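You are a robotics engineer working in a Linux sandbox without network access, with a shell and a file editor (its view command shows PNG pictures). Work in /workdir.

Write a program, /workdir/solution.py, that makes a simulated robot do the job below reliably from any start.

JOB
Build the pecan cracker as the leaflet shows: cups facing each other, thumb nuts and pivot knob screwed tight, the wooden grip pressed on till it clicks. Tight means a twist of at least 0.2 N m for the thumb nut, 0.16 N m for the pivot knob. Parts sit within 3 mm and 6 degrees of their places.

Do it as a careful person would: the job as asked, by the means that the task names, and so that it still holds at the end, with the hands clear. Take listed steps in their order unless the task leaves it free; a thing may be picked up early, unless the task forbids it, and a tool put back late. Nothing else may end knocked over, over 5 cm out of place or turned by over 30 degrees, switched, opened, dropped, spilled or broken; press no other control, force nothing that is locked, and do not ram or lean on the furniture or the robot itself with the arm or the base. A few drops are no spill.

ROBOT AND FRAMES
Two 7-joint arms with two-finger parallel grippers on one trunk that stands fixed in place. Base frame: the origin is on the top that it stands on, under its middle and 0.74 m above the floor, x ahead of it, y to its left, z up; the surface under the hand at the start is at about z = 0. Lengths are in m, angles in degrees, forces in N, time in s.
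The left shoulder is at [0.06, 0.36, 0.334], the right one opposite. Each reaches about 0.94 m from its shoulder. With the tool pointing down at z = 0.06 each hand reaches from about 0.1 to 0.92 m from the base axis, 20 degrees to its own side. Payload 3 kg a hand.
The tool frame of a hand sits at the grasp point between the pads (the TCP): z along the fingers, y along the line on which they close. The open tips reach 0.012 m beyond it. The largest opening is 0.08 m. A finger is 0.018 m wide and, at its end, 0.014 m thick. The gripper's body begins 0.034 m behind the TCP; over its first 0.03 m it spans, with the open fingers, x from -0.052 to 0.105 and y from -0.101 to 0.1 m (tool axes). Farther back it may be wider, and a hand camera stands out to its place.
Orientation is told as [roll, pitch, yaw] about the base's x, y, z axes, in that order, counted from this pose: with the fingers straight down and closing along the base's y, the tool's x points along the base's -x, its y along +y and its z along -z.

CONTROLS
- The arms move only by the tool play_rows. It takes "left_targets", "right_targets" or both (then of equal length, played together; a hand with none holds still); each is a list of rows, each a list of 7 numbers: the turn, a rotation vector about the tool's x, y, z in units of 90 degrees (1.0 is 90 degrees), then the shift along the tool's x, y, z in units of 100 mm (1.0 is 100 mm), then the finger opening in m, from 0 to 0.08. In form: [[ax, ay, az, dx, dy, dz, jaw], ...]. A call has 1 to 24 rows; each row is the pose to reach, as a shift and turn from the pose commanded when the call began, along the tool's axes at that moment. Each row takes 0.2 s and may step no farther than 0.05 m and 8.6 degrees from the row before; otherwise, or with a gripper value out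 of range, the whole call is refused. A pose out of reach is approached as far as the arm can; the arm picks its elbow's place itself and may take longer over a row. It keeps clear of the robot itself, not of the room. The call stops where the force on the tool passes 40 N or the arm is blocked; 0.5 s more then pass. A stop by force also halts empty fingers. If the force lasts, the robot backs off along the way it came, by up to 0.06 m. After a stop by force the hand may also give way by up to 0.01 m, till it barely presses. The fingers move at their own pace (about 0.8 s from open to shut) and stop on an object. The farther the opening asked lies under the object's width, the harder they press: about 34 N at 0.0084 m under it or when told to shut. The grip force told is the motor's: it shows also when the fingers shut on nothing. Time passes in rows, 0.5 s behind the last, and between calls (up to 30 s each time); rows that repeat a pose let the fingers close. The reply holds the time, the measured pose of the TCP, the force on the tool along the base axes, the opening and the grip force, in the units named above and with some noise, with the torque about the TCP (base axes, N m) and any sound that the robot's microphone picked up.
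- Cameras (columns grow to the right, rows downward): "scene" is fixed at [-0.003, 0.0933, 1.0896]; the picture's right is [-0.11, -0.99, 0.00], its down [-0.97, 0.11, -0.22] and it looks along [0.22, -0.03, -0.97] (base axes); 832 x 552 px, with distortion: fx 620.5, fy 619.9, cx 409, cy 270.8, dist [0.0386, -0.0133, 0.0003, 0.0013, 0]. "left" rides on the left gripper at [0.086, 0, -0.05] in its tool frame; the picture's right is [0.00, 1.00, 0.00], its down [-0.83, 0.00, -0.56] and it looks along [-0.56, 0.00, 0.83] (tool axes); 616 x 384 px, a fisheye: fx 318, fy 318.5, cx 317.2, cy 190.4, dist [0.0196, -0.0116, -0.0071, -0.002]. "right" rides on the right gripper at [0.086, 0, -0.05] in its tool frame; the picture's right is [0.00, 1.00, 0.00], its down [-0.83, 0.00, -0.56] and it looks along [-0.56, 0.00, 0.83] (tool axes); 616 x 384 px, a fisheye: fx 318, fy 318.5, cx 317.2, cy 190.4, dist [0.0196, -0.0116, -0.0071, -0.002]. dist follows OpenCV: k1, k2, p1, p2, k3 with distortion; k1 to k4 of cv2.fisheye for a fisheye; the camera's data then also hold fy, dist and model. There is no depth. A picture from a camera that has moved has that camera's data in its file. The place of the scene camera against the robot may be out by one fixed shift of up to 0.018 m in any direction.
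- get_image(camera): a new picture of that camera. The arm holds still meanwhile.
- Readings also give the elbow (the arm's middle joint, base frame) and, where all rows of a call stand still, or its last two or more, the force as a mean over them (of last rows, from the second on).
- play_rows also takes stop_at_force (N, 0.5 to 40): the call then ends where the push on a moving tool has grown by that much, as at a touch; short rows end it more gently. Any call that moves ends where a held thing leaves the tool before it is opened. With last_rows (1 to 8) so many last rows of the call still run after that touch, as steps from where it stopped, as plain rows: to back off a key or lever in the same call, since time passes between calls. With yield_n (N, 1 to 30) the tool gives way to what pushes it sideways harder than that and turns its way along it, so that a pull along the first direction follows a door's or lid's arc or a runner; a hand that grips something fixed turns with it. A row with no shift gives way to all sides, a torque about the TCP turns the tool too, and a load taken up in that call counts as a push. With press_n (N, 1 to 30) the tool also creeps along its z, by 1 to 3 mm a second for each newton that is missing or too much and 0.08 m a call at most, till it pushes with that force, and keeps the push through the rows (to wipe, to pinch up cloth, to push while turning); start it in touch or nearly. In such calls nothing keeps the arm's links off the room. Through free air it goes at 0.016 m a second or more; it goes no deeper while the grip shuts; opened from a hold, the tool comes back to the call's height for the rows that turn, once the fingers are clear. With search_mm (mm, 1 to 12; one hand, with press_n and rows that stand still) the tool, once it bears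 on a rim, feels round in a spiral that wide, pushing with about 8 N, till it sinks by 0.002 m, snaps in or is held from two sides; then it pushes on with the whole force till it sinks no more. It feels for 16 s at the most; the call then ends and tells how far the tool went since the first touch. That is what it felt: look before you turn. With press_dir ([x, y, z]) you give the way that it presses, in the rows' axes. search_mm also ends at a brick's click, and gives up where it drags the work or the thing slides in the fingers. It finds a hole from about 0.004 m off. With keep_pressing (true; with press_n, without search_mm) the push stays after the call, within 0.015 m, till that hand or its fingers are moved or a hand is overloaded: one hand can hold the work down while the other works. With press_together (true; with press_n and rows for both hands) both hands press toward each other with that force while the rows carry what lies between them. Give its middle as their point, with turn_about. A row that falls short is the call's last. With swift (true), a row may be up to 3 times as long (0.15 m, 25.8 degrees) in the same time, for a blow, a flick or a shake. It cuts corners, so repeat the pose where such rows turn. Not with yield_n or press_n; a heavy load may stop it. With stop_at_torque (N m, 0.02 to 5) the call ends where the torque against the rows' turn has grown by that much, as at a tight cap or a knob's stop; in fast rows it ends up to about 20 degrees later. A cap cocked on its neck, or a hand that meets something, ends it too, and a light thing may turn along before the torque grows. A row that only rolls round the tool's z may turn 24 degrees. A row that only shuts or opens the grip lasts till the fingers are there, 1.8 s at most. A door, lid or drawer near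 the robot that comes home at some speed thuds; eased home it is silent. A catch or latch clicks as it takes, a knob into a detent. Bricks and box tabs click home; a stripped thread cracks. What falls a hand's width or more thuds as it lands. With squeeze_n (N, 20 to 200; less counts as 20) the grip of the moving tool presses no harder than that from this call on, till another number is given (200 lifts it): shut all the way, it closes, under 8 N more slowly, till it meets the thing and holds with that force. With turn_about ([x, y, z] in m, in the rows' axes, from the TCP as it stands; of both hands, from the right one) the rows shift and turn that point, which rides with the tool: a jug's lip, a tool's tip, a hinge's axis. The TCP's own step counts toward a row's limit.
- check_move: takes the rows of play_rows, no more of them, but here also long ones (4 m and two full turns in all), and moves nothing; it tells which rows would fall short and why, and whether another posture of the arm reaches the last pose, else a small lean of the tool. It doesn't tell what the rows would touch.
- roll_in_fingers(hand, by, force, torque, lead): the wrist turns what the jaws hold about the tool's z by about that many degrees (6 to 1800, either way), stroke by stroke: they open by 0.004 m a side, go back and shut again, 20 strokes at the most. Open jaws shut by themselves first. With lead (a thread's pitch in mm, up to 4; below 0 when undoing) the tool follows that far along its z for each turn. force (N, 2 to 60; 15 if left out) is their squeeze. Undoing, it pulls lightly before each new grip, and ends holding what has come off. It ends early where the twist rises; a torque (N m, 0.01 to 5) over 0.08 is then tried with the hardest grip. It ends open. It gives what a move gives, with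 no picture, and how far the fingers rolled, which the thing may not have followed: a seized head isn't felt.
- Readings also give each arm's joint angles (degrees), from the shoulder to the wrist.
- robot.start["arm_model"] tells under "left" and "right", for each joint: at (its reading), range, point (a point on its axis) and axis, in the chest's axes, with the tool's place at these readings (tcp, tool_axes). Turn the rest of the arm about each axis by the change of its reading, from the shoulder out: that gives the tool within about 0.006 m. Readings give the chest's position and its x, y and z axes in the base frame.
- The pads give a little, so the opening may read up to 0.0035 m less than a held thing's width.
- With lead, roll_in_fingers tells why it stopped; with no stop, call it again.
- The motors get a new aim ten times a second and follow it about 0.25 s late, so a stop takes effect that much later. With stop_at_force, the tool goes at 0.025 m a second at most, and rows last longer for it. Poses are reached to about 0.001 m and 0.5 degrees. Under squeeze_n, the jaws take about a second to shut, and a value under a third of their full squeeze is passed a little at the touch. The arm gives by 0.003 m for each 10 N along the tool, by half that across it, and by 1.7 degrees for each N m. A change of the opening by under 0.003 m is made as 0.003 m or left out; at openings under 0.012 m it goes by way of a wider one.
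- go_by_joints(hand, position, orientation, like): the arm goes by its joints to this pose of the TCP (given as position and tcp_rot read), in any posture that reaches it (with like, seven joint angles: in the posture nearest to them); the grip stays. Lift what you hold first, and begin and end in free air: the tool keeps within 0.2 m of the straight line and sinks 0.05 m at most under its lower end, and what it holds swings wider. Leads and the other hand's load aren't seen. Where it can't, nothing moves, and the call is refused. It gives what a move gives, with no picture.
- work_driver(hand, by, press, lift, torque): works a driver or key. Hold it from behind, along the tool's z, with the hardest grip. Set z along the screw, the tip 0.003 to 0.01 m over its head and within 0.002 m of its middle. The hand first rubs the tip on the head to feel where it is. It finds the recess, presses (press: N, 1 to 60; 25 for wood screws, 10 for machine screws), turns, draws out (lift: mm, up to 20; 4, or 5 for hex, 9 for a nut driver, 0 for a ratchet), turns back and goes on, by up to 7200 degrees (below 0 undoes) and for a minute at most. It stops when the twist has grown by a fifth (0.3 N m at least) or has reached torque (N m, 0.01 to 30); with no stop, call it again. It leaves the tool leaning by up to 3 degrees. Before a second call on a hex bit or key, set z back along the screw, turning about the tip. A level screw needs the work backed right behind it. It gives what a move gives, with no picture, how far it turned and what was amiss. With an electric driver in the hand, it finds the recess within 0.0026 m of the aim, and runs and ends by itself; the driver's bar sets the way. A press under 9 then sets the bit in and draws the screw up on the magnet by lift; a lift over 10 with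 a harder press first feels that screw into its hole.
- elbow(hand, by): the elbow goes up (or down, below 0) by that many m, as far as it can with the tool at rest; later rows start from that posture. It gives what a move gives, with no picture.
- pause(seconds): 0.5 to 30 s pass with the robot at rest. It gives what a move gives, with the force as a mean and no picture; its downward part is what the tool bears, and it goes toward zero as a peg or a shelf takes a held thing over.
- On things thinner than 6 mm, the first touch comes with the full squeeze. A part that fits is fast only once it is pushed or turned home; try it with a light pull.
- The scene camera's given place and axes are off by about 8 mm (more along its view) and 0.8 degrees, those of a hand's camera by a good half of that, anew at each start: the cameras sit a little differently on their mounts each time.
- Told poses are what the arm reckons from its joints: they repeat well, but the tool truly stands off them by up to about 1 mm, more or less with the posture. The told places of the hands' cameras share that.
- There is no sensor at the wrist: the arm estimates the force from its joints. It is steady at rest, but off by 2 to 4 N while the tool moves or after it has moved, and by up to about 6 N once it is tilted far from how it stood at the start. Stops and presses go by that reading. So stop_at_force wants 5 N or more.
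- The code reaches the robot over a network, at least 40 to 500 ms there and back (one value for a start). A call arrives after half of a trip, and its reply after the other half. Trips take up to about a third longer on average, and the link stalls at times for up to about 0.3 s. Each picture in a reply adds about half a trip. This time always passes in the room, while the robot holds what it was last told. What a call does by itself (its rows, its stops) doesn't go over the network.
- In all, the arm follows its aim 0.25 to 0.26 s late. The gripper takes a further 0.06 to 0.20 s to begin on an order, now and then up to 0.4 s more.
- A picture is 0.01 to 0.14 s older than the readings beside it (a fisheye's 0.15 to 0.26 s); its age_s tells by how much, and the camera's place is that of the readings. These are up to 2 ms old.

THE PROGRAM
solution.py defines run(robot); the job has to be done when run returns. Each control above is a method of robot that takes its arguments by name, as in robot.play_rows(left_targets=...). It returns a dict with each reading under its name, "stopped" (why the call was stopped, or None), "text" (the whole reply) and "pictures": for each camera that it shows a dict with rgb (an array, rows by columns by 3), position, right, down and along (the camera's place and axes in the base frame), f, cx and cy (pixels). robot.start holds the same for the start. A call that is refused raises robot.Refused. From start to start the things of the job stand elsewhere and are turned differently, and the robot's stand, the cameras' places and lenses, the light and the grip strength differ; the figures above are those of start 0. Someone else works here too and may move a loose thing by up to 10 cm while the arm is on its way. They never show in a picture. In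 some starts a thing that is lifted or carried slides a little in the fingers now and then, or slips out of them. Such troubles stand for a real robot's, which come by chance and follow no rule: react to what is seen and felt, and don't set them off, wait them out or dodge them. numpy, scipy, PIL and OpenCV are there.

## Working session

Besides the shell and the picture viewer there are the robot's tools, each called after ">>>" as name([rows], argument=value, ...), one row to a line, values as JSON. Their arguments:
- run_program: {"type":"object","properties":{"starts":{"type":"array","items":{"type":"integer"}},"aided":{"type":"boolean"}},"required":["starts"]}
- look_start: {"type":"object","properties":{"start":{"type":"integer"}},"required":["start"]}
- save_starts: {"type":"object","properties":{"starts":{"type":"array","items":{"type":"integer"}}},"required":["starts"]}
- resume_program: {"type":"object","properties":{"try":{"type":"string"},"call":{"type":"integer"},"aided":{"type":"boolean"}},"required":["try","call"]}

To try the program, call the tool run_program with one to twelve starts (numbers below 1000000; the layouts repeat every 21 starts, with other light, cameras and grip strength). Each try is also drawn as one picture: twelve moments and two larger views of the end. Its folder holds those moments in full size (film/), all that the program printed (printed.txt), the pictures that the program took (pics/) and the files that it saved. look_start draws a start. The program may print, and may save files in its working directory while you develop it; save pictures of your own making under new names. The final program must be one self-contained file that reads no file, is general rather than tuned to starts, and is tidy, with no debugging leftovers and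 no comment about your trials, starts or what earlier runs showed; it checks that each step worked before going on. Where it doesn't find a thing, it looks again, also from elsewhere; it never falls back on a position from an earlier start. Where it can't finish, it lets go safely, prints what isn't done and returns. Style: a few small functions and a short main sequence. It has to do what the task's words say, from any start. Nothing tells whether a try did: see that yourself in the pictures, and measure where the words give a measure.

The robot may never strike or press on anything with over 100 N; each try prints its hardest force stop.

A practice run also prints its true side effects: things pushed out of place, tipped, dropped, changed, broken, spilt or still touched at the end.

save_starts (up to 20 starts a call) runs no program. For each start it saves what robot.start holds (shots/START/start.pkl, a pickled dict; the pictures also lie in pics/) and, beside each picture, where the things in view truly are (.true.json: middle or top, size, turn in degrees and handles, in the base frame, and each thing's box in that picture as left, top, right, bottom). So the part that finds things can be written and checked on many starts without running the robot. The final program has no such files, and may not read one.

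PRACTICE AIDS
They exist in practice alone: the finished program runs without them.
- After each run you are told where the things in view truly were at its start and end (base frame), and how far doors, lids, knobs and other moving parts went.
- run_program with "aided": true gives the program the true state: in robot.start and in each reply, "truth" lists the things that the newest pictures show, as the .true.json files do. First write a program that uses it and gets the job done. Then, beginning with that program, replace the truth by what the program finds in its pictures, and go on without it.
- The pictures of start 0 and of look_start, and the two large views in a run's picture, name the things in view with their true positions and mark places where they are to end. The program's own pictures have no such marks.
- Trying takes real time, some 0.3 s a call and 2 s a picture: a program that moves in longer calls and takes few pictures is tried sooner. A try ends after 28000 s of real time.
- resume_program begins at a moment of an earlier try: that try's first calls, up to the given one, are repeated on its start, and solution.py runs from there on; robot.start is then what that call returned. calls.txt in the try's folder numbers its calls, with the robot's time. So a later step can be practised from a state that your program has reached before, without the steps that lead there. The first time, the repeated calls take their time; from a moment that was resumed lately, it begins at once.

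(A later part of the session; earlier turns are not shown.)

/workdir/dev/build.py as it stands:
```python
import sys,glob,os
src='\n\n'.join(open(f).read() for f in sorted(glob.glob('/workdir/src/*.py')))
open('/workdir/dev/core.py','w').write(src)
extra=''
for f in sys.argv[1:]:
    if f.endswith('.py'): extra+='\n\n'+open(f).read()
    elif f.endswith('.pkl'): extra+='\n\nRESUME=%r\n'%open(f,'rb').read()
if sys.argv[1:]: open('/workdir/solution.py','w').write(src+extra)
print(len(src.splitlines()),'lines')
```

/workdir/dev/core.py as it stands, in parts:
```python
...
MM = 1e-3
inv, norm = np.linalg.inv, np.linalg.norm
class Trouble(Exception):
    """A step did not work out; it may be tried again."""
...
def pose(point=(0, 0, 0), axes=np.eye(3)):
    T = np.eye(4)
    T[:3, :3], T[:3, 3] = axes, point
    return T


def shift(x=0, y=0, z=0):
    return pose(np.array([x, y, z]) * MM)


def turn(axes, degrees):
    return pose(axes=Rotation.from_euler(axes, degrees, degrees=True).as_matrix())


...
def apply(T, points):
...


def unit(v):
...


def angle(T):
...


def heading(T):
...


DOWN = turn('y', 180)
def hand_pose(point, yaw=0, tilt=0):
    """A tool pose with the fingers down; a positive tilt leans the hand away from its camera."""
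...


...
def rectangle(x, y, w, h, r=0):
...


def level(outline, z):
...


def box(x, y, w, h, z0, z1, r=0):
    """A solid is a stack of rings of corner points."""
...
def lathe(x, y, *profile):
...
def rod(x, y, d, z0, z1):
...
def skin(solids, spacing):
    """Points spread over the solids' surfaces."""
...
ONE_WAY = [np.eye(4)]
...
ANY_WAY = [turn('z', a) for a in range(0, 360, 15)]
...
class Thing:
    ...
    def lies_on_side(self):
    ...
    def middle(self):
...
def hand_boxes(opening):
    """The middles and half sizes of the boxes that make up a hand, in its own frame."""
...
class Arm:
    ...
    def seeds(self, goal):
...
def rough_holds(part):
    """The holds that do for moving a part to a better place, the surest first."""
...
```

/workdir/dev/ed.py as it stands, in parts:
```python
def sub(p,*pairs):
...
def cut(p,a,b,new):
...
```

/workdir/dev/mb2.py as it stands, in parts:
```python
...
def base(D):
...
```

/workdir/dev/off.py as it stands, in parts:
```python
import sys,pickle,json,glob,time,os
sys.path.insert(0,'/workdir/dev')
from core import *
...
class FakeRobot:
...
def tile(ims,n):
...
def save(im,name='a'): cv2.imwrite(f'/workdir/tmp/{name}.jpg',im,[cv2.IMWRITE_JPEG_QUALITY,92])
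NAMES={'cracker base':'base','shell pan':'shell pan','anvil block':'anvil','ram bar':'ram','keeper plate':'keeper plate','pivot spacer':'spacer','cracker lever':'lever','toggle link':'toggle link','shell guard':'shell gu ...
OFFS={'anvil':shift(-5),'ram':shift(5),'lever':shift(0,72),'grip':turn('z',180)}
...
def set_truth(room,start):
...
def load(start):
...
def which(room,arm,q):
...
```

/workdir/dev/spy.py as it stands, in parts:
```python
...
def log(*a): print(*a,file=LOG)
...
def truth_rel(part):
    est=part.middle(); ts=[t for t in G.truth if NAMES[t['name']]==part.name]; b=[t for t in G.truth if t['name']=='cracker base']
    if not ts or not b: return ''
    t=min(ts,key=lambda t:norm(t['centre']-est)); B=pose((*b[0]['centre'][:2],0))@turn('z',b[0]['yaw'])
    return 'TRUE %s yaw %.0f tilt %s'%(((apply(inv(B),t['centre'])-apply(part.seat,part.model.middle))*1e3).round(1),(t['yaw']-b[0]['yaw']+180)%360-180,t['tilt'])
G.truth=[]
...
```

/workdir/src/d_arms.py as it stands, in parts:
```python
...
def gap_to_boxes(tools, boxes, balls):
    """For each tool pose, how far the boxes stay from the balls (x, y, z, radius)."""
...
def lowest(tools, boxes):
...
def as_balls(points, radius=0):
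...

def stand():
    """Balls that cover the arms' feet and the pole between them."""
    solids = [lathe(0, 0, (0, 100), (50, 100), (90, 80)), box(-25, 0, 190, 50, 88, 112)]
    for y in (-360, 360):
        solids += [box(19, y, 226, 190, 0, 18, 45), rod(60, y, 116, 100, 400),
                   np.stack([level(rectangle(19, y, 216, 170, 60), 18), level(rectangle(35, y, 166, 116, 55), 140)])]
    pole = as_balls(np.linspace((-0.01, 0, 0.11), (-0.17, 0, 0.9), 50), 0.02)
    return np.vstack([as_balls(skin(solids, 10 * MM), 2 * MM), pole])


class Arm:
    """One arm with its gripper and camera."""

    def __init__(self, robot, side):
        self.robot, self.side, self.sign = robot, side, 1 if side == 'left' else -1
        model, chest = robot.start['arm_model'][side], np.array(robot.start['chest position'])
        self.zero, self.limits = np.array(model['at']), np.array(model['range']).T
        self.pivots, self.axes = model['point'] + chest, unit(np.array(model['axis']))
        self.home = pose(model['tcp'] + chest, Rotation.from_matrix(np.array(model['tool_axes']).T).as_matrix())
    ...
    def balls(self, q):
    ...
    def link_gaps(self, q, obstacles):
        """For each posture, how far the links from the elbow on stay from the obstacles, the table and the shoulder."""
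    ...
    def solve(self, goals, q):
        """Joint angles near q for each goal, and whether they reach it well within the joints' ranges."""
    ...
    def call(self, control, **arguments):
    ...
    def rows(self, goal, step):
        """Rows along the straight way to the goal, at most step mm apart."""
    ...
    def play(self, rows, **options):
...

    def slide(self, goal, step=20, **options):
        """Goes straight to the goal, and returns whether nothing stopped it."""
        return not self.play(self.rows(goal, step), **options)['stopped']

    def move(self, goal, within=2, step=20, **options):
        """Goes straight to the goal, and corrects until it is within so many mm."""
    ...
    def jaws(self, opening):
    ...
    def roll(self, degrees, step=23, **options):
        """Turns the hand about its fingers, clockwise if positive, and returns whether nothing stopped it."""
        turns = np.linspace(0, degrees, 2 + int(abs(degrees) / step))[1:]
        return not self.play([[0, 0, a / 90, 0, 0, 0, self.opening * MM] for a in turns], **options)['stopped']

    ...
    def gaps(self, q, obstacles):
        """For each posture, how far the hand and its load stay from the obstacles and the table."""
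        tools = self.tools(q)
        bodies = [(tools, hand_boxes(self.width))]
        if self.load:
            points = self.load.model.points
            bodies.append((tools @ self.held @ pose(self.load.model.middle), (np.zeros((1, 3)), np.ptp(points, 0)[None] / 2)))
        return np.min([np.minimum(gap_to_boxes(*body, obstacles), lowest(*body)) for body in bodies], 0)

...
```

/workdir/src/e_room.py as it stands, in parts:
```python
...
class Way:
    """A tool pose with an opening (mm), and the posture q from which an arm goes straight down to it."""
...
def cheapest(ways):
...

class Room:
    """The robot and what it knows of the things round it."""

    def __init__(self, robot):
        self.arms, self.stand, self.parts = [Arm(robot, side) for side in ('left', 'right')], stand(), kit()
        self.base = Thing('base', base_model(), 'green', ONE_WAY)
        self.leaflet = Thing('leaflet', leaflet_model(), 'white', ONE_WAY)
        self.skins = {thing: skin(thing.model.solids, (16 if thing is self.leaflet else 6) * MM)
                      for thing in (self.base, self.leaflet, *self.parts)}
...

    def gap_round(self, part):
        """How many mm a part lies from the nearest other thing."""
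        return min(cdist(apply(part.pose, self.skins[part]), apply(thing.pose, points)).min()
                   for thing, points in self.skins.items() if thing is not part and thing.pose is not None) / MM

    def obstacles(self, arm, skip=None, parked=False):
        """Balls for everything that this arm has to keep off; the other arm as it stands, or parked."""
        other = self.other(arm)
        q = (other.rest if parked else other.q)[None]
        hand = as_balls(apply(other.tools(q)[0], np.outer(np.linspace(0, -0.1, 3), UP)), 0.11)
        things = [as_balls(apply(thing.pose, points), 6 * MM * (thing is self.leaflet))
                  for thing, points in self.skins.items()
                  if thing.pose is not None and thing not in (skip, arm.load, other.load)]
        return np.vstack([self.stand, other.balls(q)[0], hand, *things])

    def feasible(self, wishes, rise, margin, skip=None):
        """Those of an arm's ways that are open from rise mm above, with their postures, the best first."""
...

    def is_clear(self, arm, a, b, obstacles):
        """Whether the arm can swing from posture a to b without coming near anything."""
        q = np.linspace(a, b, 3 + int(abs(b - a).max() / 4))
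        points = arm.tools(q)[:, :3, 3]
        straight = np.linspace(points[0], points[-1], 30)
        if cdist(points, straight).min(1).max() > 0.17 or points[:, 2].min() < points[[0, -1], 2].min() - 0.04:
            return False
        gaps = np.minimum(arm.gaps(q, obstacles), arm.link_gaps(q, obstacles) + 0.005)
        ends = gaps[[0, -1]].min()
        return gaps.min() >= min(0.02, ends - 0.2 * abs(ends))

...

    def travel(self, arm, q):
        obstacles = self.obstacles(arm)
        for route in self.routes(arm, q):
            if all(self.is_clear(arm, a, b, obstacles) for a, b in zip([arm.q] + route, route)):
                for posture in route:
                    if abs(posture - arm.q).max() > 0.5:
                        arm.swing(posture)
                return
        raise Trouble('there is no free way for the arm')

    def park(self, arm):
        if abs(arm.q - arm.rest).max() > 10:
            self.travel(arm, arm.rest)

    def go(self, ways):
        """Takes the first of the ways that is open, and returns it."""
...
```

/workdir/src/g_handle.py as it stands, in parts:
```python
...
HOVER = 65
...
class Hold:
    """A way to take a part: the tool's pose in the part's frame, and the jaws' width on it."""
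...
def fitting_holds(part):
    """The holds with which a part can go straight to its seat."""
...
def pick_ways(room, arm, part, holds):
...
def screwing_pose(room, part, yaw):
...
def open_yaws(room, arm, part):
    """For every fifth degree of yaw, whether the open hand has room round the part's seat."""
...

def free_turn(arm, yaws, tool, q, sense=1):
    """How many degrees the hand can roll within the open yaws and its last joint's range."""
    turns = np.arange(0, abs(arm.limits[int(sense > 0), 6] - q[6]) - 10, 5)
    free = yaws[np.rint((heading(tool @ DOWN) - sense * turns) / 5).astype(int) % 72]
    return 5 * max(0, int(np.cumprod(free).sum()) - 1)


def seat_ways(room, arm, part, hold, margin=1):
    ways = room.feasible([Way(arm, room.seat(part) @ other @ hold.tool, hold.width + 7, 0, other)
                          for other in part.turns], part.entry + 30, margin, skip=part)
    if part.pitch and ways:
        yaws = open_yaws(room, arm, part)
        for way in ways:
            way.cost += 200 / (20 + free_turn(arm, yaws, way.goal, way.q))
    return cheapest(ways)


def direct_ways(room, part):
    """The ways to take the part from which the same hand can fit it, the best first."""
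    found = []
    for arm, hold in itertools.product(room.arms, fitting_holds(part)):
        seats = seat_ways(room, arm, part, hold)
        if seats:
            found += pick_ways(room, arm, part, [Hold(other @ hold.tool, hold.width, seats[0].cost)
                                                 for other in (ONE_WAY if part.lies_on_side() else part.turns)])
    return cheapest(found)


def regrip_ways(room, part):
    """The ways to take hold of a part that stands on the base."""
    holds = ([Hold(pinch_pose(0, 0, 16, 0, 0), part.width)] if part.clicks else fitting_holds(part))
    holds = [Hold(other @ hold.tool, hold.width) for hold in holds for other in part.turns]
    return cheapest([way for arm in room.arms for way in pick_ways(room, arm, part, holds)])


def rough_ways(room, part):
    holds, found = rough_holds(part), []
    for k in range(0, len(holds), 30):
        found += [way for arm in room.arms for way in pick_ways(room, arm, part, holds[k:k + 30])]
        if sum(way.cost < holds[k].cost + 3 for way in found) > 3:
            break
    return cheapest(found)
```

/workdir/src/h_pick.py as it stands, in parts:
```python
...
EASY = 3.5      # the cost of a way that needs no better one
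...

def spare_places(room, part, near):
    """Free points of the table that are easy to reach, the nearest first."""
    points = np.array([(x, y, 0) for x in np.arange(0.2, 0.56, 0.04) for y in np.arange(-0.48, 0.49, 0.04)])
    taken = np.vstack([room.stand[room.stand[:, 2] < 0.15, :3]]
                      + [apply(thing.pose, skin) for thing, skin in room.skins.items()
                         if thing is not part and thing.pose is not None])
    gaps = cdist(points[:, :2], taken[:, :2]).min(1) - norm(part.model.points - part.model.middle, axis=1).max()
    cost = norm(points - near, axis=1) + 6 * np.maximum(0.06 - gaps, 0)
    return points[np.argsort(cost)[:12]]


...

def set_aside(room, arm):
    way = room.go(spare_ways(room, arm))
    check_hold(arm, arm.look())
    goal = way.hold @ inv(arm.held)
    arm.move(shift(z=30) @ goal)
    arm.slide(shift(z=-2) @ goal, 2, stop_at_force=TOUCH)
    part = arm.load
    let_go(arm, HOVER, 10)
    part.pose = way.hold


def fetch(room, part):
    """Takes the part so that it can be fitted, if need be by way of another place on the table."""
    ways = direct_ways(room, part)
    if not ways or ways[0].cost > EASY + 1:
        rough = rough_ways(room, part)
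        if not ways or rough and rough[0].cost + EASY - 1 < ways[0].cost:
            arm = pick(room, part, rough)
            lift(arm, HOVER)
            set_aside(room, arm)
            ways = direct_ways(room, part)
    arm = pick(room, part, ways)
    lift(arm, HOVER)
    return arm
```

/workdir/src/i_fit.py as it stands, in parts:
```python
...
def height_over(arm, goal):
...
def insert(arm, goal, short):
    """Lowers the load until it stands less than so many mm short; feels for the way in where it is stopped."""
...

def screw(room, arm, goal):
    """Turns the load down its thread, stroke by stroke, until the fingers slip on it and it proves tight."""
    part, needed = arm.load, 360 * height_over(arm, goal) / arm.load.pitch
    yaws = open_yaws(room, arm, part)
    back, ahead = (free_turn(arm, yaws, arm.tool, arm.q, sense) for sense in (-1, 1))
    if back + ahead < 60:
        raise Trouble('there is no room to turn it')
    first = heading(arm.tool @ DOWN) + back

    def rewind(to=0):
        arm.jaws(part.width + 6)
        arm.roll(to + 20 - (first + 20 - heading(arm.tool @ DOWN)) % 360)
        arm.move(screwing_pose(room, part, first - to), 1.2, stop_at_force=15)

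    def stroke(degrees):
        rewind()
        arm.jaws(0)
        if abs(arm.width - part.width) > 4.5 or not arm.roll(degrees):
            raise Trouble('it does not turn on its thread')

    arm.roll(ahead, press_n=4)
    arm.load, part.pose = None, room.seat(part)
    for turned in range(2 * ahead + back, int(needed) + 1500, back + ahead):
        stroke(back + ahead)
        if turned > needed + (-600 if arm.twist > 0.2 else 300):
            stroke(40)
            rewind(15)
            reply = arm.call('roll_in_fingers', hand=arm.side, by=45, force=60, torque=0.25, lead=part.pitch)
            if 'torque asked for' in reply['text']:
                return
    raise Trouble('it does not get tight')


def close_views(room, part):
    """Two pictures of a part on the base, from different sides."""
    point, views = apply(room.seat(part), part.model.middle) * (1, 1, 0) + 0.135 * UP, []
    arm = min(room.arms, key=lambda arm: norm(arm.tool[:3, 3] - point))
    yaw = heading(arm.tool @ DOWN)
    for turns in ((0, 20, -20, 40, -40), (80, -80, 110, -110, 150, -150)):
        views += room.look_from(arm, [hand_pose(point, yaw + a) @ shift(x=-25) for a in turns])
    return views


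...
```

View /workdir/tmp/a.jpg

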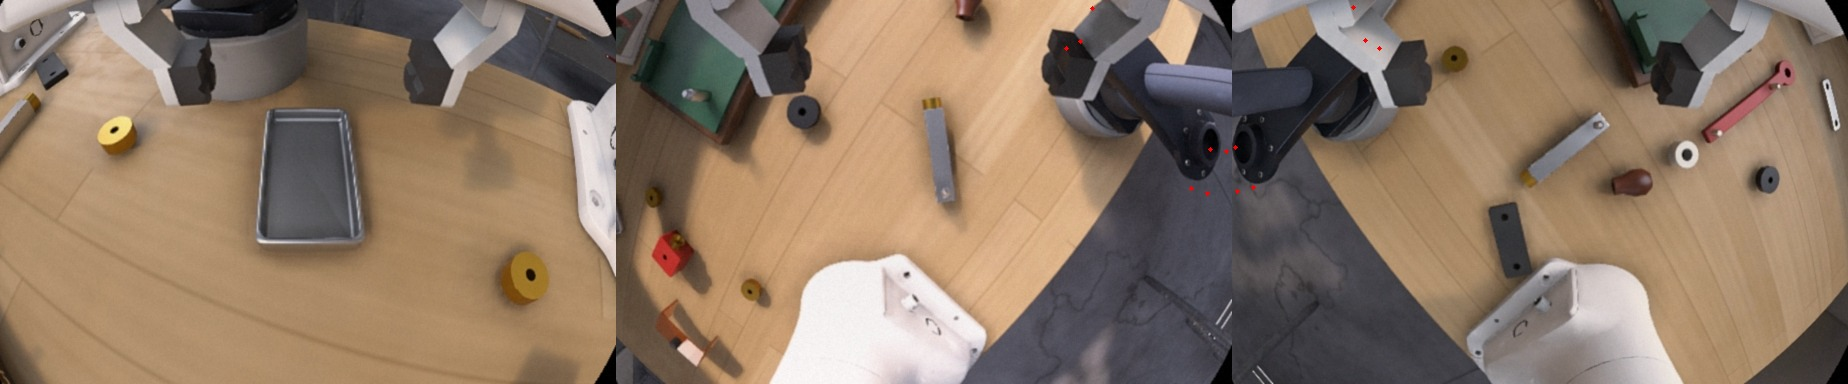

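```bash
cd /workdir && export OPENBLAS_NUM_THREADS=1 && cat > tmp/e1.py <<'E'
import sys; sys.path.insert(0,'/workdir/dev')
from ed import *
cut('src/d_arms.py','def stand():','class Arm:','''def stand():
    """Balls that cover the arms' feet and the pole between them, with the margin that the robot keeps."""
    groups = [([lathe(0, 0, (0, 100), (50, 100), (90, 80)), box(-25, 0, 190, 50, 88, 112)], 2)]
    for y in (-360, 360):
        foot = np.stack([level(rectangle(19, y, 216, 170, 60), 18), level(rectangle(35, y, 166, 116, 55), 140)])
        groups += [([box(19, y, 226, 190, 0, 18, 45)], 25), ([foot], 34), ([rod(60, y, 116, 100, 400)], 25)]
    pole = as_balls(np.linspace((-0.01, 0, 0.11), (-0.17, 0, 0.9), 50), 0.024)
    return np.vstack([pole] + [as_balls(skin(solids, (8 + mm / 2) * MM), mm * MM) for solids, mm in groups])


''')
sub('src/d_arms.py','''    def slide(self, goal, step=20, **options):
        """Goes straight to the goal, and returns whether nothing stopped it."""
        return not self.play(self.rows(goal, step), **options)['stopped']
''','''    def follow(self, rows, **options):
        """Plays the rows, and returns whether they ran in full."""
        reply = self.play(rows, **options)
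        return not reply['stopped'] and 'out of reach' not in reply['text']

    def slide(self, goal, step=20, **options):
        return self.follow(self.rows(goal, step), **options)
''','''        """Turns the hand about its fingers, clockwise if positive, and returns whether nothing stopped it."""''','''        """Turns the hand about its fingers; clockwise, which lowers the last joint's angle, if positive."""''',
'''        return not self.play([[0, 0, a / 90, 0, 0, 0, self.opening * MM] for a in turns], **options)['stopped']''',
'''        if not self.follow([[0, 0, a / 90, 0, 0, 0, self.opening * MM] for a in turns], **options):
            raise Trouble('the hand cannot turn')''',
'''        """For each posture, how far the hand and its load stay from the obstacles and the table."""''','''        """For each posture, how far the arm, the hand and its load stay from the obstacles and the table."""''',
'''        return np.min([np.minimum(gap_to_boxes(*body, obstacles), lowest(*body)) for body in bodies], 0)''',
'''        return np.min([self.link_gaps(q, obstacles) + 0.005]
                      + [np.minimum(gap_to_boxes(*body, obstacles), lowest(*body)) for body in bodies], 0)''',
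'''            points = self.load.model.points
            bodies.append((tools @ self.held @ pose(self.load.model.middle), (np.zeros((1, 3)), np.ptp(points, 0)[None] / 2)))''',
'''            model = self.load.model
            bodies.append((tools @ self.held, (model.middle[None], np.ptp(model.points, 0)[None] / 2)))''')
sub('src/e_room.py','return np.vstack([self.stand, other.balls(q)[0], hand, *things])','return np.vstack([self.stand, other.balls(q)[0] + (0, 0, 0, 0.015), hand, *things])')
cut('src/e_room.py','    def is_clear(','    def park(','''    def travel(self, arm, q):
        obstacles = self.obstacles(arm)
        for route in routes(arm, q, obstacles):
            if all(is_clear(arm, a, b, obstacles) for a, b in zip(route, route[1:])):
                for posture in route:
                    if abs(posture - arm.q).max() > 0.5:
                        arm.swing(posture)
                return
        raise Trouble('there is no free way for the arm')

''')
sub('src/e_room.py','''class Room:''','''def is_clear(arm, a, b, obstacles):
    """Whether the arm can swing from posture a to b, with room that grows away from both."""
    q = np.linspace(a, b, 3 + int(abs(b - a).max() / 4))
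    points = arm.tools(q)[:, :3, 3]
    straight = np.linspace(points[0], points[-1], 30)
    if cdist(points, straight).min(1).max() > 0.17 or points[:, 2].min() < points[[0, -1], 2].min() - 0.04:
        return False
    gaps = arm.gaps(q, obstacles)
    ends = gaps[[0, -1]] - 0.2 * abs(gaps[[0, -1]]) + 0.05 * cdist(points, points[[0, -1]])
    return (gaps >= np.minimum(0.02, ends.min(1))).all()


def way_out(arm, q, obstacles):
    """Postures that lead from q, step by step, to where there is more room."""
    steps = 0.04 * unit(np.array(list(itertools.product((-1, 0, 1), (-1, 0, 1), (0, 1)))))
    trail = [q]
    for _ in range(5):
        tool = arm.tools(trail[-1][None])[0]
        near, reached = arm.solve(np.array([pose(step) @ tool for step in steps]), np.tile(trail[-1], (len(steps), 1)))
        near = near[reached & (abs(near - trail[-1]).max(1) < 30)]
        best = near[np.argsort(-arm.gaps(near, obstacles))] if len(near) else []
        trail += list(itertools.islice((b for b in best if is_clear(arm, trail[-1], b, obstacles)), 1))
        if arm.gaps(trail[-1][None], obstacles) > 0.05:
            break
    return trail


def detours(arm, a, b):
    """Lists of postures to pass between a and b: none, then higher and wider ones."""
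    ends = np.array([a, b])
    yield []
    for height in (0.2, 0.33):
        tools = arm.tools(ends)
        tools[:, 2, 3] = np.maximum(tools[:, 2, 3], height)
        raised, reached = arm.solve(tools, ends)
        first, last = np.where(reached[:, None], raised, ends)
        yield from ([first], [last], [first, last])
        for share in (0.5, 0, 1):
            hub = np.r_[(first[0] + first[2] + last[0] + last[2]) / 2, -10, 0, 135, 0, 55,
                        first[6] + share * (last[6] - first[6])]
            yield from ([hub], [first, hub], [hub, last], [first, hub, last])


def routes(arm, q, obstacles):
    """Lists of postures that lead the arm to q, the simplest first."""
    if arm.gaps(arm.q[None], obstacles) > 0:
        yield from ([arm.q, *between, q] for between in itertools.islice(detours(arm, arm.q, q), 4))
    out, back = (way_out(arm, end, obstacles) for end in (arm.q, q))
    yield from (out + between + back[::-1] for between in detours(arm, out[-1], back[-1]))


class Room:''')
cut('src/g_handle.py','def free_turn(','def seat_ways(','''def free_turn(arm, yaws, tool, q, sense=1):
    """How many degrees the hand can roll within the open yaws and well within its last joint's range."""
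    turns = np.arange(5, sense * (q[6] - arm.limits[int(sense < 0), 6]) - 12, 5)
    free = yaws[np.rint((heading(tool @ DOWN) - sense * turns) / 5).astype(int) % 72]
    return 5 * max(0, int(np.cumprod(free).sum()) - 1)


''')
cut('src/g_handle.py','def direct_ways(','def regrip_ways(','''def seating_holds(room, part):
    """For each arm, the holds with which it can fit the part, at the cost of doing so."""
    holds = {arm: [] for arm in room.arms}
    for arm, hold in itertools.product(room.arms, fitting_holds(part)):
        for seat in seat_ways(room, arm, part, hold)[:1]:
            holds[arm] += [Hold(other @ hold.tool, hold.width, seat.cost)
                           for other in (ONE_WAY if part.lies_on_side() else part.turns)]
    return holds


def direct_ways(room, part, holds):
    """The ways to take the part by one of the seating holds, the best first."""
    return cheapest([way for arm in room.arms if holds[arm] for way in pick_ways(room, arm, part, holds[arm])])


''')
sub('src/g_handle.py','''    return cheapest([way for arm in room.arms for way in pick_ways(room, arm, part, holds)])
''','''    return direct_ways(room, part, dict.fromkeys(room.arms, holds))
''','''        found += [way for arm in room.arms for way in pick_ways(room, arm, part, holds[k:k + 30])]''','''        found += direct_ways(room, part, dict.fromkeys(room.arms, holds[k:k + 30]))''')
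cut('src/h_pick.py','def spare_places(','def set_aside(','''def spare_places(room, part):
    """Points of the table, well apart, that are free, easy to reach and not far from the part; the best first."""
    points = np.array([(x, y, 0) for x in np.arange(0.16, 0.6, 0.02) for y in np.arange(-0.48, 0.49, 0.02)])
    taken = np.vstack([room.stand[room.stand[:, 2] < 0.15, :3]]
                      + [apply(thing.pose, skin) for thing, skin in room.skins.items()
                         if thing is not part and thing.pose is not None])
    gaps = cdist(points[:, :2], taken[:, :2]).min(1) - norm(part.model.points - part.model.middle, axis=1).max()
    shoulders = cdist(points[:, :2], [arm.pivots[0, :2] for arm in room.arms]).min(1)
    cost = 0.5 * norm(points - part.middle(), axis=1) + 6 * np.maximum(0.06 - gaps, 0) + 3 * np.maximum(0.34 - shoulders, 0)
    for _ in range(16):
        point = points[cost.argmin()]
        cost[norm(points - point, axis=1) < 0.07] = np.inf
        yield point


def spare_ways(room, arm):
    """Ways to put the load down where it can be taken better."""
    part, was, found = arm.load, arm.load.pose, []
    holds, lying = seating_holds(room, part), turn('z', heading(part.pose @ inv(part.lying))) @ part.lying
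    for rank, point in enumerate(list(spare_places(room, part))):
        spots = []
        for yaw in range(0, 360, 30):
            T = turn('z', yaw) @ lying
            T = pose(point - apply(T, part.model.middle) * (1, 1, 0)) @ T
            spots.append(Way(arm, T @ inv(arm.held), arm.width + 10, rank / 8 + min(yaw, 360 - yaw) / 360, T))
        for way in room.feasible(spots, HOVER, 8)[:2 if part.turns is ANY_WAY and not part.lies_on_side() else 8]:
            part.pose = way.hold
            if room.gap_round(part) > 8:
                later = min([20] + [later.cost for later in direct_ways(room, part, holds)])
                found.append(replace(way, cost=way.cost + later))
        if sum(way.cost < EASY + rank / 2 for way in found) > 2:
            break
    part.pose = was
    return cheapest(found)


''')
cut('src/h_pick.py','def fetch(',None,'''def relocate(room, part, ways):
    arm = pick(room, part, ways)
    lift(arm, HOVER)
    set_aside(room, arm)


def fetch(room, part):
    """Takes the part so that it can be fitted; if need be, it or its neighbour is first put somewhere else."""
    holds = seating_holds(room, part)
    for hop in range(3):
        ways = direct_ways(room, part, holds)
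        if ways and ways[0].cost < EASY + 1 + 3 * hop:
            break
        rough = rough_ways(room, part)
        if rough and (not ways or rough[0].cost + EASY - 1 < ways[0].cost):
            relocate(room, part, rough)
        elif not ways:
            neighbour = min(room.loose(part), key=lambda other: room.gap_between(part, other), default=part)
            relocate(room, neighbour, rough_ways(room, neighbour))
    arm = pick(room, part, direct_ways(room, part, holds))
    lift(arm, HOVER)
    return arm
''')
cut('src/e_room.py','    def gap_round(','    def obstacles(','''    def loose(self, but):
        return [part for part in self.parts if part is not but and part.pose is not None and not part.fitted]

    def gap_between(self, a, b):
        return cdist(apply(a.pose, self.skins[a]), apply(b.pose, self.skins[b])).min() / MM

    def gap_round(self, part):
        """How many mm a part lies from the nearest other thing."""
        return min(self.gap_between(part, thing) for thing in [self.base, self.leaflet] + self.loose(part))

''')
cut('src/i_fit.py','def screw(','def close_views(','''def screw(room, arm, goal):
    """Turns the load down its thread, stroke by stroke, until the fingers slip on it and it proves tight."""
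    part, needed = arm.load, 360 * height_over(arm, goal) / arm.load.pitch
    yaws = open_yaws(room, arm, part)

    def rewind(spare=0):
        arm.jaws(part.width + 6)
        arm.roll(spare - free_turn(arm, yaws, arm.tool, arm.q, -1))
        arm.move(screwing_pose(room, part, heading(arm.tool @ DOWN)), 1.2, stop_at_force=15)

    def stroke(most):
        rewind()
        degrees = min(most, free_turn(arm, yaws, arm.tool, arm.q))
        if degrees < 40:
            raise Trouble('there is no room to turn it')
        arm.jaws(0)
        if abs(arm.width - part.width) > 4.5:
            raise Trouble('it is not on its thread')
        arm.roll(degrees)
        return degrees

    turned = free_turn(arm, yaws, arm.tool, arm.q)
    arm.roll(turned, press_n=4)
    arm.load, part.pose = None, room.seat(part)
    while turned < needed + 1500:
        turned += stroke(360)
        if turned > needed + (-600 if arm.twist > 0.2 else 300):
            stroke(40)
            rewind(15)
            reply = arm.call('roll_in_fingers', hand=arm.side, by=45, force=60, torque=0.25, lead=part.pitch)
            if 'torque asked for' in reply['text']:
                return
    raise Trouble('it does not get tight')


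''')
E
cat dev/ed.py; python3 tmp/e1.py && python3 dev/build.py && cat > dev/t5.py <<'E'
from off import *
# kinematic dry run of the planner on the true layouts
def swing(self,q): self.q=np.array(q); self.tool=self.tools(self.q[None])[0]; core.SW+=1
Arm.swing=swing; core.SW=0
def goto(arm,T): q,ok=arm.solve(T[None],arm.q[None]); arm.swing(q[0]); arm.tool=T
line=[]
def pick(room,part,ways):
    way=room.go(ways); arm=way.arm; goto(arm,way.goal); arm.load=part; arm.held=inv(arm.tool)@part.pose; arm.width=way.hold.width
    core.LAST=way; return arm
def lift(arm,mm): goto(arm,shift(z=mm)@arm.tool)
def set_aside(room,arm):
    s=room.go(spare_ways(room,arm)); p=arm.load; p.pose=s.hold; arm.load=None; arm.width+=10
    line.append(f'{p.name.split()[-1][:4].upper()}[{arm.side[0]}{core.LAST.cost:.1f}>{s.cost:.1f}]')
core.pick,core.lift,core.set_aside=pick,lift,set_aside
def job(st):
    room=Room(FakeRobot(st)); set_truth(room,st); t0=time.time(); line.clear(); core.SW=0
    for a in room.arms: a.swing(a.rest)
    for p in room.parts:
        n=p.name.split()[-1][:4]
        try:
            if p.pose is None: raise Trouble('unseen')
            arm=fetch(room,p); w=core.LAST
            if w.cost>4: line.append(f'{n}:{arm.side[0]}{w.cost:.1f}')
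            s=room.go(seat_ways(room,arm,p,Hold(inv(arm.held),arm.width),-1))
            if s.cost>3.5: line.append(f'{n}-seat:{s.cost:.1f}')
            arm.load=None; arm.width+=8
        except Trouble as e:
            line.append(f'!!{n}:{e}!!')
            for a in room.arms: a.load=None
        p.pose=room.seat(p); p.fitted=True; room.tried=[]
    print(st,*line,'%d swings %.0fs'%(core.SW,time.time()-t0),flush=True)
if __name__=='__main__':
    for st in [int(a) for a in sys.argv[1:]] or range(21): job(st)
E
cd dev; (python3 t5.py 1 3 4 6 7 8 10 0 2 5 9 > ../tmp/t5a.txt 2>&1 &) ; (python3 t5.py 11 12 14 15 16 18 19 20 13 17 > ../tmp/t5b.txt 2>&1 &); sleep 420; cat ../tmp/t5a.txt ../tmp/t5b.txt
```

```text
def sub(p,*pairs):
    p='/workdir/'+p; s=open(p).read()
    for a,b in zip(pairs[::2],pairs[1::2]):
        assert a in s,(p,a); s=s.replace(a,b)
    open(p,'w').write(s)
def cut(p,a,b,new):
    p='/workdir/'+p; s=open(p).read(); i=s.index(a); j=s.index(b,i+1) if b else len(s)
    open(p,'w').write(s[:i]+new+s[j:])
1543 lines
1 ANVI[r1.7>0.8] RAM[r1.1>1.0] PLAT[l0.7>2.2] NUT[r1.1>3.8] NUT[r8.7>5.1] LEVE[l2.0>0.2] GUAR[l2.2>1.4] 143 swings 71s
3 PLAT[l5.1>2.8] NUT[r1.5>2.0] NUT[l3.3>2.8] LEVE[r1.7>0.6] GRIP[l3.2>0.5] 126 swings 71s
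4 PLAT[l2.5>1.3] SPAC[r2.8>0.6] LEVE[r1.1>0.9] 104 swings 43s
6 RAM[r0.9>1.8] ANVI[r0.1>0.5] ANVI[r0.5>0.9] !!pan:the place is out of reach!! PLAT[l0.8>2.8] LINK[r2.0>0.6] 102 swings 53s
7 PAN[r4.6>2.6] PLAT[l5.7>1.6] NUT[r2.3>2.9] GUAR[l1.0>0.8] GUAR[l1.0>0.8] GUAR[l1.0>0.8] !!nut:the place is out of reach!! LINK[r2.0>1.3] 127 swings 72s
8 ANVI[r0.5>0.8] RAM[l0.8>1.7] LEVE[l2.7>2.0] KNOB[l2.3>3.5] LINK[r2.3>1.9] GRIP[r3.1>2.3] 128 swings 62s
11 pan:r4.1 ANVI[r1.7>1.0] PLAT[r1.9>2.1] NUT[r1.1>2.4] NUT[r1.2>2.2] GRIP[l6.4>0.7] 104 swings 66s
12 PAN[l4.4>2.9] RAM[r2.7>1.7] SPAC[l1.0>0.2] LEVE[l2.0>0.6] 103 swings 51s
14 RAM[l1.1>1.3] PLAT[l1.2>1.5] SPAC[l1.9>0.6] GRIP[r3.2>1.1] LEVE[r1.4>1.2] !!nut:the place is out of reach!! KNOB[r2.0>2.6] 124 swings 82s
15 PAN[r8.8>2.4] PLAT[l3.5>2.7] GUAR[r1.8>0.8] SPAC[r1.0>0.8] NUT[r0.4>3.9] !!nut:the place is out of reach!! GRIP[l0.8>0.5] 115 swings 84s
16 PAN[l0.4>2.5] ANVI[l0.9>2.5] RAM[l3.6>1.8] PLAT[r0.9>2.6] NUT[l2.0>2.7] KNOB[l1.0>2.2] GUAR[l2.7>5.4] GUAR[l1.1>1.5] GUAR[l1.1>1.5] !!grip:the place is out of reach!! 136 swings 89s
```

```bash
cd /workdir && pgrep -fa t5.py; cat tmp/t5a.txt tmp/t5b.txt | cut -c1-260; wc -l dev/core.py
```

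```text
1 ANVI[r1.7>0.8] RAM[r1.1>1.0] PLAT[l0.7>2.2] NUT[r1.1>3.8] NUT[r8.7>5.1] LEVE[l2.0>0.2] GUAR[l2.2>1.4] 143 swings 71s
3 PLAT[l5.1>2.8] NUT[r1.5>2.0] NUT[l3.3>2.8] LEVE[r1.7>0.6] GRIP[l3.2>0.5] 126 swings 71s
4 PLAT[l2.5>1.3] SPAC[r2.8>0.6] LEVE[r1.1>0.9] 104 swings 43s
6 RAM[r0.9>1.8] ANVI[r0.1>0.5] ANVI[r0.5>0.9] !!pan:the place is out of reach!! PLAT[l0.8>2.8] LINK[r2.0>0.6] 102 swings 53s
7 PAN[r4.6>2.6] PLAT[l5.7>1.6] NUT[r2.3>2.9] GUAR[l1.0>0.8] GUAR[l1.0>0.8] GUAR[l1.0>0.8] !!nut:the place is out of reach!! LINK[r2.0>1.3] 127 swings 72s
8 ANVI[r0.5>0.8] RAM[l0.8>1.7] LEVE[l2.7>2.0] KNOB[l2.3>3.5] LINK[r2.3>1.9] GRIP[r3.1>2.3] 128 swings 62s
10 ANVI[r1.3>2.0] NUT[r10.0>3.6] LINK[r3.2>0.8] GRIP[l0.4>0.7] GUAR[l2.7>1.3] 100 swings 61s
0 ANVI[r1.3>1.5] RAM[r0.8>2.3] PLAT[r1.3>1.6] LEVE[l2.3>0.5] !!grip:there is no free way for the arm!! GUAR[r2.1>1.7] 121 swings 69s
2 NUT[r5.8>3.3] NUT[r1.2>1.9] LEVE[l1.2>0.4] KNOB[l1.6>3.1] GRIP[l8.6>1.5] GUAR[l1.7>1.4] 126 swings 82s
11 pan:r4.1 ANVI[r1.7>1.0] PLAT[r1.9>2.1] NUT[r1.1>2.4] NUT[r1.2>2.2] GRIP[l6.4>0.7] 104 swings 66s
12 PAN[l4.4>2.9] RAM[r2.7>1.7] SPAC[l1.0>0.2] LEVE[l2.0>0.6] 103 swings 51s
14 RAM[l1.1>1.3] PLAT[l1.2>1.5] SPAC[l1.9>0.6] GRIP[r3.2>1.1] LEVE[r1.4>1.2] !!nut:the place is out of reach!! KNOB[r2.0>2.6] 124 swings 82s
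15 PAN[r8.8>2.4] PLAT[l3.5>2.7] GUAR[r1.8>0.8] SPAC[r1.0>0.8] NUT[r0.4>3.9] !!nut:the place is out of reach!! GRIP[l0.8>0.5] 115 swings 84s
16 PAN[l0.4>2.5] ANVI[l0.9>2.5] RAM[l3.6>1.8] PLAT[r0.9>2.6] NUT[l2.0>2.7] KNOB[l1.0>2.2] GUAR[l2.7>5.4] GUAR[l1.1>1.5] GUAR[l1.1>1.5] !!grip:the place is out of reach!! 136 swings 89s
18 PAN[l2.4>2.5] ANVI[l2.5>1.5] RAM[r8.6>1.9] NUT[r1.6>2.8] 112 swings 71s
19 SPAC[r3.2>0.2] LEVE[r1.3>0.6] NUT[l0.4>1.2] !!plat:the place is out of reach!! KNOB[r2.5>2.7] GRIP[r0.3>1.3] 112 swings 61s
20 ANVI[r8.7>4.5] RAM[r6.5>1.2] PLAT[l1.1>1.3] NUT[r2.1>3.1] KNOB[l1.0>2.4] GRIP[l0.9>0.4] 112 swings 91s
1543 dev/core.py
```

```bash
cd /workdir/dev && export OPENBLAS_NUM_THREADS=1 && cat > t10.py <<'E'
from off import *
from collections import Counter
def setup(st,idx):
    room=Room(FakeRobot(st)); set_truth(room,st)
    for a in room.arms: a.q=a.rest; a.tool=a.tools(a.q[None])[0]
    return room
def explore(room,part):
    for arm in room.arms:
        ob=room.obstacles(arm,parked=True); C=Counter(); best=[]
        holds=rough_holds(part)
        for h in holds[::max(1,len(holds)//400)]:
            g=part.pose@h.tool; bx=hand_boxes(min(h.width+9,80))
            gap=gap_to_boxes([shift(z=z)@g for z in (0,32,65)],bx,ob).min()*1e3
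            if gap<1.5: C['hand']+=1; continue
            S=np.array(arm.seeds(g),float); q,ok=arm.solve(np.repeat(g[None],len(S),0),S); q2,ok2=arm.solve(np.repeat((shift(z=65)@g)[None],len(S),0),q)
            if not ok.any(): C['ik']+=1; continue
            ok&=ok2
            if not ok.any(): C['ik high']+=1; continue
            lg=np.minimum(arm.link_gaps(q[ok],ob),arm.link_gaps(q2[ok],ob)); i=lg.argmax(); C['link']+=1; best.append((lg[i]*1e3,np.degrees(np.arccos(-g[2,2])),q[ok][i],q2[ok][i]))
        best.sort(key=lambda b:-b[0])
        print('  ',arm.side,dict(C),*(['%.0f tilt %.0f'%best[0][:2],best[0][2].round(),which(room,arm,best[0][2]),'/',which(room,arm,best[0][3])] if best else []))
if __name__=='__main__':
  for st,name in ((6,'shell pan'),(7,'thumb nut'),(14,'thumb nut'),(15,'thumb nut'),(16,'grip'),(19,'keeper plate'),(0,'grip')):
    room=setup(st,0); P=[p for p in room.parts if p.name==name]; part=min(P,key=lambda p:min(norm(p.middle()[:2]-a.pivots[0,:2]) for a in room.arms))
    print(st,name,(part.middle()*1e3).round(),'yaw %.0f'%heading(part.pose@inv(part.lying))); explore(room,part)
E
python3 t10.py
```

```text
6 shell pan [ 30. 213.   6.] yaw 122
   left {'hand': 467, 'ik high': 1, 'ik': 2}
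   right {'hand': 467, 'link': 3} -20 tilt 15 [ 79.  36.  11. 123. -61.  15.  84.] link gap -14 joint 4 at [ 21.  47. 194.  57.] vs [-26.   0. 191.  24.] hand gap 2 / link gap -20 joint 4 at [  3.  44. 256.  57.] vs [-39.   0. 255.  24.] hand gap 18
7 thumb nut [166. 392.   7.] yaw 158
   left {'hand': 720}
   right {'hand': 720}
14 thumb nut [ 180. -378.    7.] yaw 121
   left {'hand': 720}
   right {'hand': 720}
15 thumb nut [181. 328.   7.] yaw 2
   left {'hand': 720}
   right {'hand': 720}
16 grip [83. 32. 14.] yaw 9
   left {'hand': 400}
   right {'hand': 400}
19 keeper plate [  89. -235.    4.] yaw 59
   left {'hand': 460}
   right {'hand': 460}
0 grip [  26. -180.   14.] yaw 157
   left {'link': 35, 'hand': 365} 14 tilt 30 [  50.   48.   28.  117. -123.   -7. -118.] link gap 43 joint 5 at [  83. -108.  162.   52.] vs [ 70. -25. 112.   2.] hand gap 19 / link gap 14 joint 4 at [ 164. -183.  278.   57.] vs [  85. -295.  334.   77.] hand gap 35
   right {'link': 18, 'hand': 365, 'ik': 13, 'ik high': 4} 2 tilt 0 [130.  18.  -9. 165. 138.   4.  96.] link gap 2 joint 4 at [-36. -83. 221.  57.] vs [-33.   0. 223.  24.] hand gap 8 / link gap 16 joint 4 at [ 28. -65. 286.  57.] vs [-43.   0. 271.  24.] hand gap 27
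```

```bash
cd /workdir && cat > dev/x7.py <<'E'
def MAIN(room):
    robot=room.arms[0].robot
    room.base.pose=pose((0.338,-0.162,0))@turn('z',-91); room.leaflet.pose=pose((0.65,-0.2,0))@turn('z',-90)
    for p,xy in ((room.parts[1],(127,80)),(room.parts[4],(245,219))): p.pose=shift(*xy)
    for arm in room.arms: arm.move(shift(-40,0,70)@arm.tool)
    out=[]
    jobs=[((230,y),(140,y),yaw,tilt,z) for y in (340,390) for yaw,tilt,z in ((180,-30,24),(180,-25,22),(180,-15,20),(170,-25,22),(0,50,22),(0,58,32),(180,-35,34))]
    jobs+=[((x,170),(x,270),yaw,tilt,z) for x in (40,90) for yaw,tilt,z in ((90,-30,48),(90,-15,48),(90,0,48),(-90,45,48))]
    for side in (1,0):
      arm=room.arms[side]
      for a,b,yaw,tilt,z in jobs:
            A,B=[hand_pose(np.array([*p,z])*MM,yaw,tilt) for p in (a,b)]
            try:
                room.go(room.feasible([Way(arm,A,40)],40,1)); arm.jaws(40) if arm.opening!=40 else 0
                arm.slide(A,8,stop_at_force=10)
            except Trouble as e: log('skip',side,a,yaw,tilt,e); continue
            r=arm.play(arm.rows(B,6),stop_at_force=10); other=room.other(arm)
            out.append(dict(side=side,q=arm.q,tool=arm.tool,other=other.q,text=r['text'],stopped=r['stopped'],A=A,B=B,job=(a,yaw,tilt,z)))
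            pickle.dump(out,open('probe.pkl','wb'))
            arm.slide(A); arm.slide(shift(z=60)@A)
E
python3 dev/build.py dev/spy.py dev/x7.py; python3 -c "
import sys; sys.path.insert(0,'dev')
from core import *
print(hand_pose((0,0,0),180,-30)[:3,:3].round(2))"
```

```text
1543 lines
[[ 0.87 -0.   -0.5 ]
 [-0.   -1.    0.  ]
 [-0.5   0.   -0.87]]
```

>>> run_program(starts=[8], aided=true)

```text
start 8: the program ran to its end; ended at 210 s after 98 calls; force stops 0; side effects: none; picture: runs/025_start8/film.png
truly, at the start (base frame, m): cracker base middle [0.337, -0.162, 0.038], turned -91.0 degrees; shell pan middle [0.371, 0.101, 0.006], turned 1.0 degrees; anvil block middle [0.127, 0.08, 0.016], turned -157.0 degrees; ram bar middle [0.107, -0.123, 0.017], turned -176.0 degrees; keeper plate middle [0.291, 0.074, 0.004], turned 145.0 degrees; pivot spacer middle [0.38, -0.517, 0.01], turned -23.0 degrees; cracker lever middle [0.368, -0.355, 0.013], turned -90.0 degrees; toggle link middle [0.238, -0.559, 0.004], turned -129.0 degrees; shell guard middle [0.488, 0.075, 0.029], turned -52.0 degrees; thumb nut middle [0.245, 0.219, 0.007], turned 21.0 degrees; thumb nut middle [0.482, -0.043, 0.007], turned -129.0 degrees; thumb nut middle [0.402, 0.224, 0.007], turned 135.0 degrees; pivot knob middle [0.312, -0.414, 0.008], turned 112.0 degrees; lever grip middle [0.239, -0.399, 0.014], turned -8.0 degrees; leaflet middle [0.653, -0.203, 0.133], turned -89.0 degrees
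truly, at the end (base frame, m): cracker base middle [0.337, -0.162, 0.038], turned -91.0 degrees; shell pan middle [0.371, 0.101, 0.006], turned 1.0 degrees; anvil block middle [0.127, 0.08, 0.016], turned -157.0 degrees; ram bar middle [0.107, -0.123, 0.017], turned -176.0 degrees; keeper plate middle [0.291, 0.074, 0.004], turned 145.0 degrees; pivot spacer middle [0.38, -0.517, 0.01], turned -23.0 degrees; cracker lever middle [0.368, -0.355, 0.013], turned -90.0 degrees; toggle link middle [0.238, -0.559, 0.004], turned -129.0 degrees; shell guard middle [0.488, 0.075, 0.029], turned -52.0 degrees; thumb nut middle [0.245, 0.219, 0.007], turned 21.0 degrees; thumb nut middle [0.482, -0.043, 0.007], turned -129.0 degrees; thumb nut middle [0.402, 0.224, 0.007], turned 135.0 degrees; pivot knob middle [0.312, -0.414, 0.008], turned 112.0 degrees; lever grip middle [0.239, -0.399, 0.014], turned -8.0 degrees
```

```bash
cd /workdir/dev && export OPENBLAS_NUM_THREADS=1 && cat > t7.py <<'E'
from off import *
import re
solids=[]
for y in (-360,360): solids+=[np.stack([level(rectangle(19, y, 216, 170, 60), 18), level(rectangle(35, y, 166, 116, 55), 140)]),box(19, y, 226, 190, 0, 18, 45),rod(60, y, 116, 100, 400)]
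S=as_balls(skin(solids,4*MM))
for f in sorted(glob.glob('/workdir/runs/025*/probe.pkl')):
    room=Room(FakeRobot(8))
    for k,p in enumerate(pickle.load(open(f,'rb'))):
        arm=room.arms[p['side']]; o=room.other(arm); q=p['q']; T=p['tool']; o.q=p['other']
        hb=hand_boxes(40); loc=apply(inv(T),S[:,:3]); d=norm(np.maximum(abs(loc[:,None]-hb[0])-hb[1],0),axis=2).min(0)*1e3
        m=re.findall(r'row \d+: (.*?);',p['text']); kind=m[-1][-16:] if m else 'free'
        print(arm.side[0],p['job'][1:],(T[:3,3]*1e3).round(),'%.0f'%angle(inv(T)@p['B']),kind,'STOP' if p['stopped'] else '','boxes',d[:6].round().astype(int),'fing %.0f'%d[6:].min(),'link %.0f'%(arm.link_gaps(q[None],room.obstacles(arm))[0]*1e3))
E
python3 t7.py | sed 's/  */ /g'; grep skip ../runs/025*/log.txt | cut -c1-50 | tr '\n' ';'
```

```text
r (180, -30, 24) [185. 340. 24.] 0 the robot's body boxes [ 60 65 37 139 117 77] fing 39 link 16
r (180, -25, 22) [189. 340. 22.] 0 the robot's body boxes [ 61 65 36 143 117 72] fing 44 link 8
r (170, -25, 22) [189. 340. 22.] 0 the robot's body boxes [ 61 64 35 139 117 73] fing 38 link 13
r (0, 50, 22) [185. 340. 22.] 0 the robot's body boxes [ 74 87 104 30 64 115] fing 38 link 39
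r (0, 58, 32) [176. 340. 32.] 0 the robot's body boxes [ 70 85 95 37 70 120] fing 32 link 29
r (180, -35, 34) [178. 340. 34.] 0 the robot's body boxes [ 58 65 37 133 114 81] fing 34 link 16
r (180, -25, 22) [188. 390. 21.] 0 the robot's body boxes [ 60 63 34 142 116 70] fing 42 link -1
r (170, -25, 22) [188. 390. 22.] 0 the robot's body boxes [ 52 56 33 139 113 64] fing 38 link 2
r (90, -15, 48) [ 90. 219. 48.] 0 the robot's body boxes [ 59 62 34 140 115 64] fing 40 link 18
r (-90, 45, 48) [ 90. 226. 48.] 0 the robot's body boxes [ 72 85 97 31 65 116] fing 37 link 21
l (0, 50, 22) [186. 341. 22.] 0 the robot's body boxes [ 75 87 105 31 64 116] fing 39 link 38
l (0, 58, 32) [176. 340. 33.] 0 the robot's body boxes [ 71 86 96 39 71 121] fing 33 link 29
l (0, 50, 22) [183. 390. 22.] 0 the robot's body boxes [ 72 84 101 29 61 113] fing 36 link 38
l (0, 58, 32) [177. 390. 32.] 0 the robot's body boxes [ 71 86 96 41 72 121] fing 33 link 28
l (-90, 45, 48) [ 90. 225. 48.] 0 the robot's body boxes [ 73 86 98 32 66 117] fing 37 link 28
skip 1 (230, 340) 180 -15 the place is out of reac;skip 1 (230, 390) 180 -30 the place is out of reac;skip 1 (230, 390) 180 -15 the place is out of reac;skip 1 (230, 390) 0 50 the place is out of reach;skip 1 (230, 390) 0 58 the place is out of reach;skip 1 (230, 390) 180 -35 the place is out of reac;skip 1 (40, 170) 90 -30 the place is out of reach;skip 1 (40, 170) 90 -15 the place is out of reach;skip 1 (40, 170) 90 0 the place is out of reach;skip 1 (40, 170) -90 45 the place is out of reach;skip 1 (90, 170) 90 -30 the place is out of reach;skip 1 (90, 170) 90 0 the place is out of reach;skip 0 (230, 340) 180 -30 the place is out of reac;skip 0 (230, 340) 180 -25 the place is out of reac;skip 0 (230, 340) 180 -15 the place is out of reac;skip 0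 (230, 340) 170 -25 the place is out of reac;skip 0 (230, 340) 180 -35 the place is out of reac;skip 0 (230, 390) 180 -30 the place is out of reac;skip 0 (230, 390) 180 -25 the place is out of reac;skip 0 (230, 390) 180 -15 the place is out of reac;skip 0 (230, 390) 170 -25 the place is out of reac;skip 0 (230, 390) 180 -35 the place is out of reac;skip 0 (40, 170) 90 -30 the place is out of reach;skip 0 (40, 170) 90 -15 the place is out of reach;skip 0 (40, 170) 90 0 the place is out of reach;skip 0 (40, 170) -90 45 the place is out of reach;skip 0 (90, 170) 90 -30 the place is out of reach;skip 0 (90, 170) 90 -15 the place is out of reach;skip 0 (90, 170) 90 0 the place is out of reach;
```

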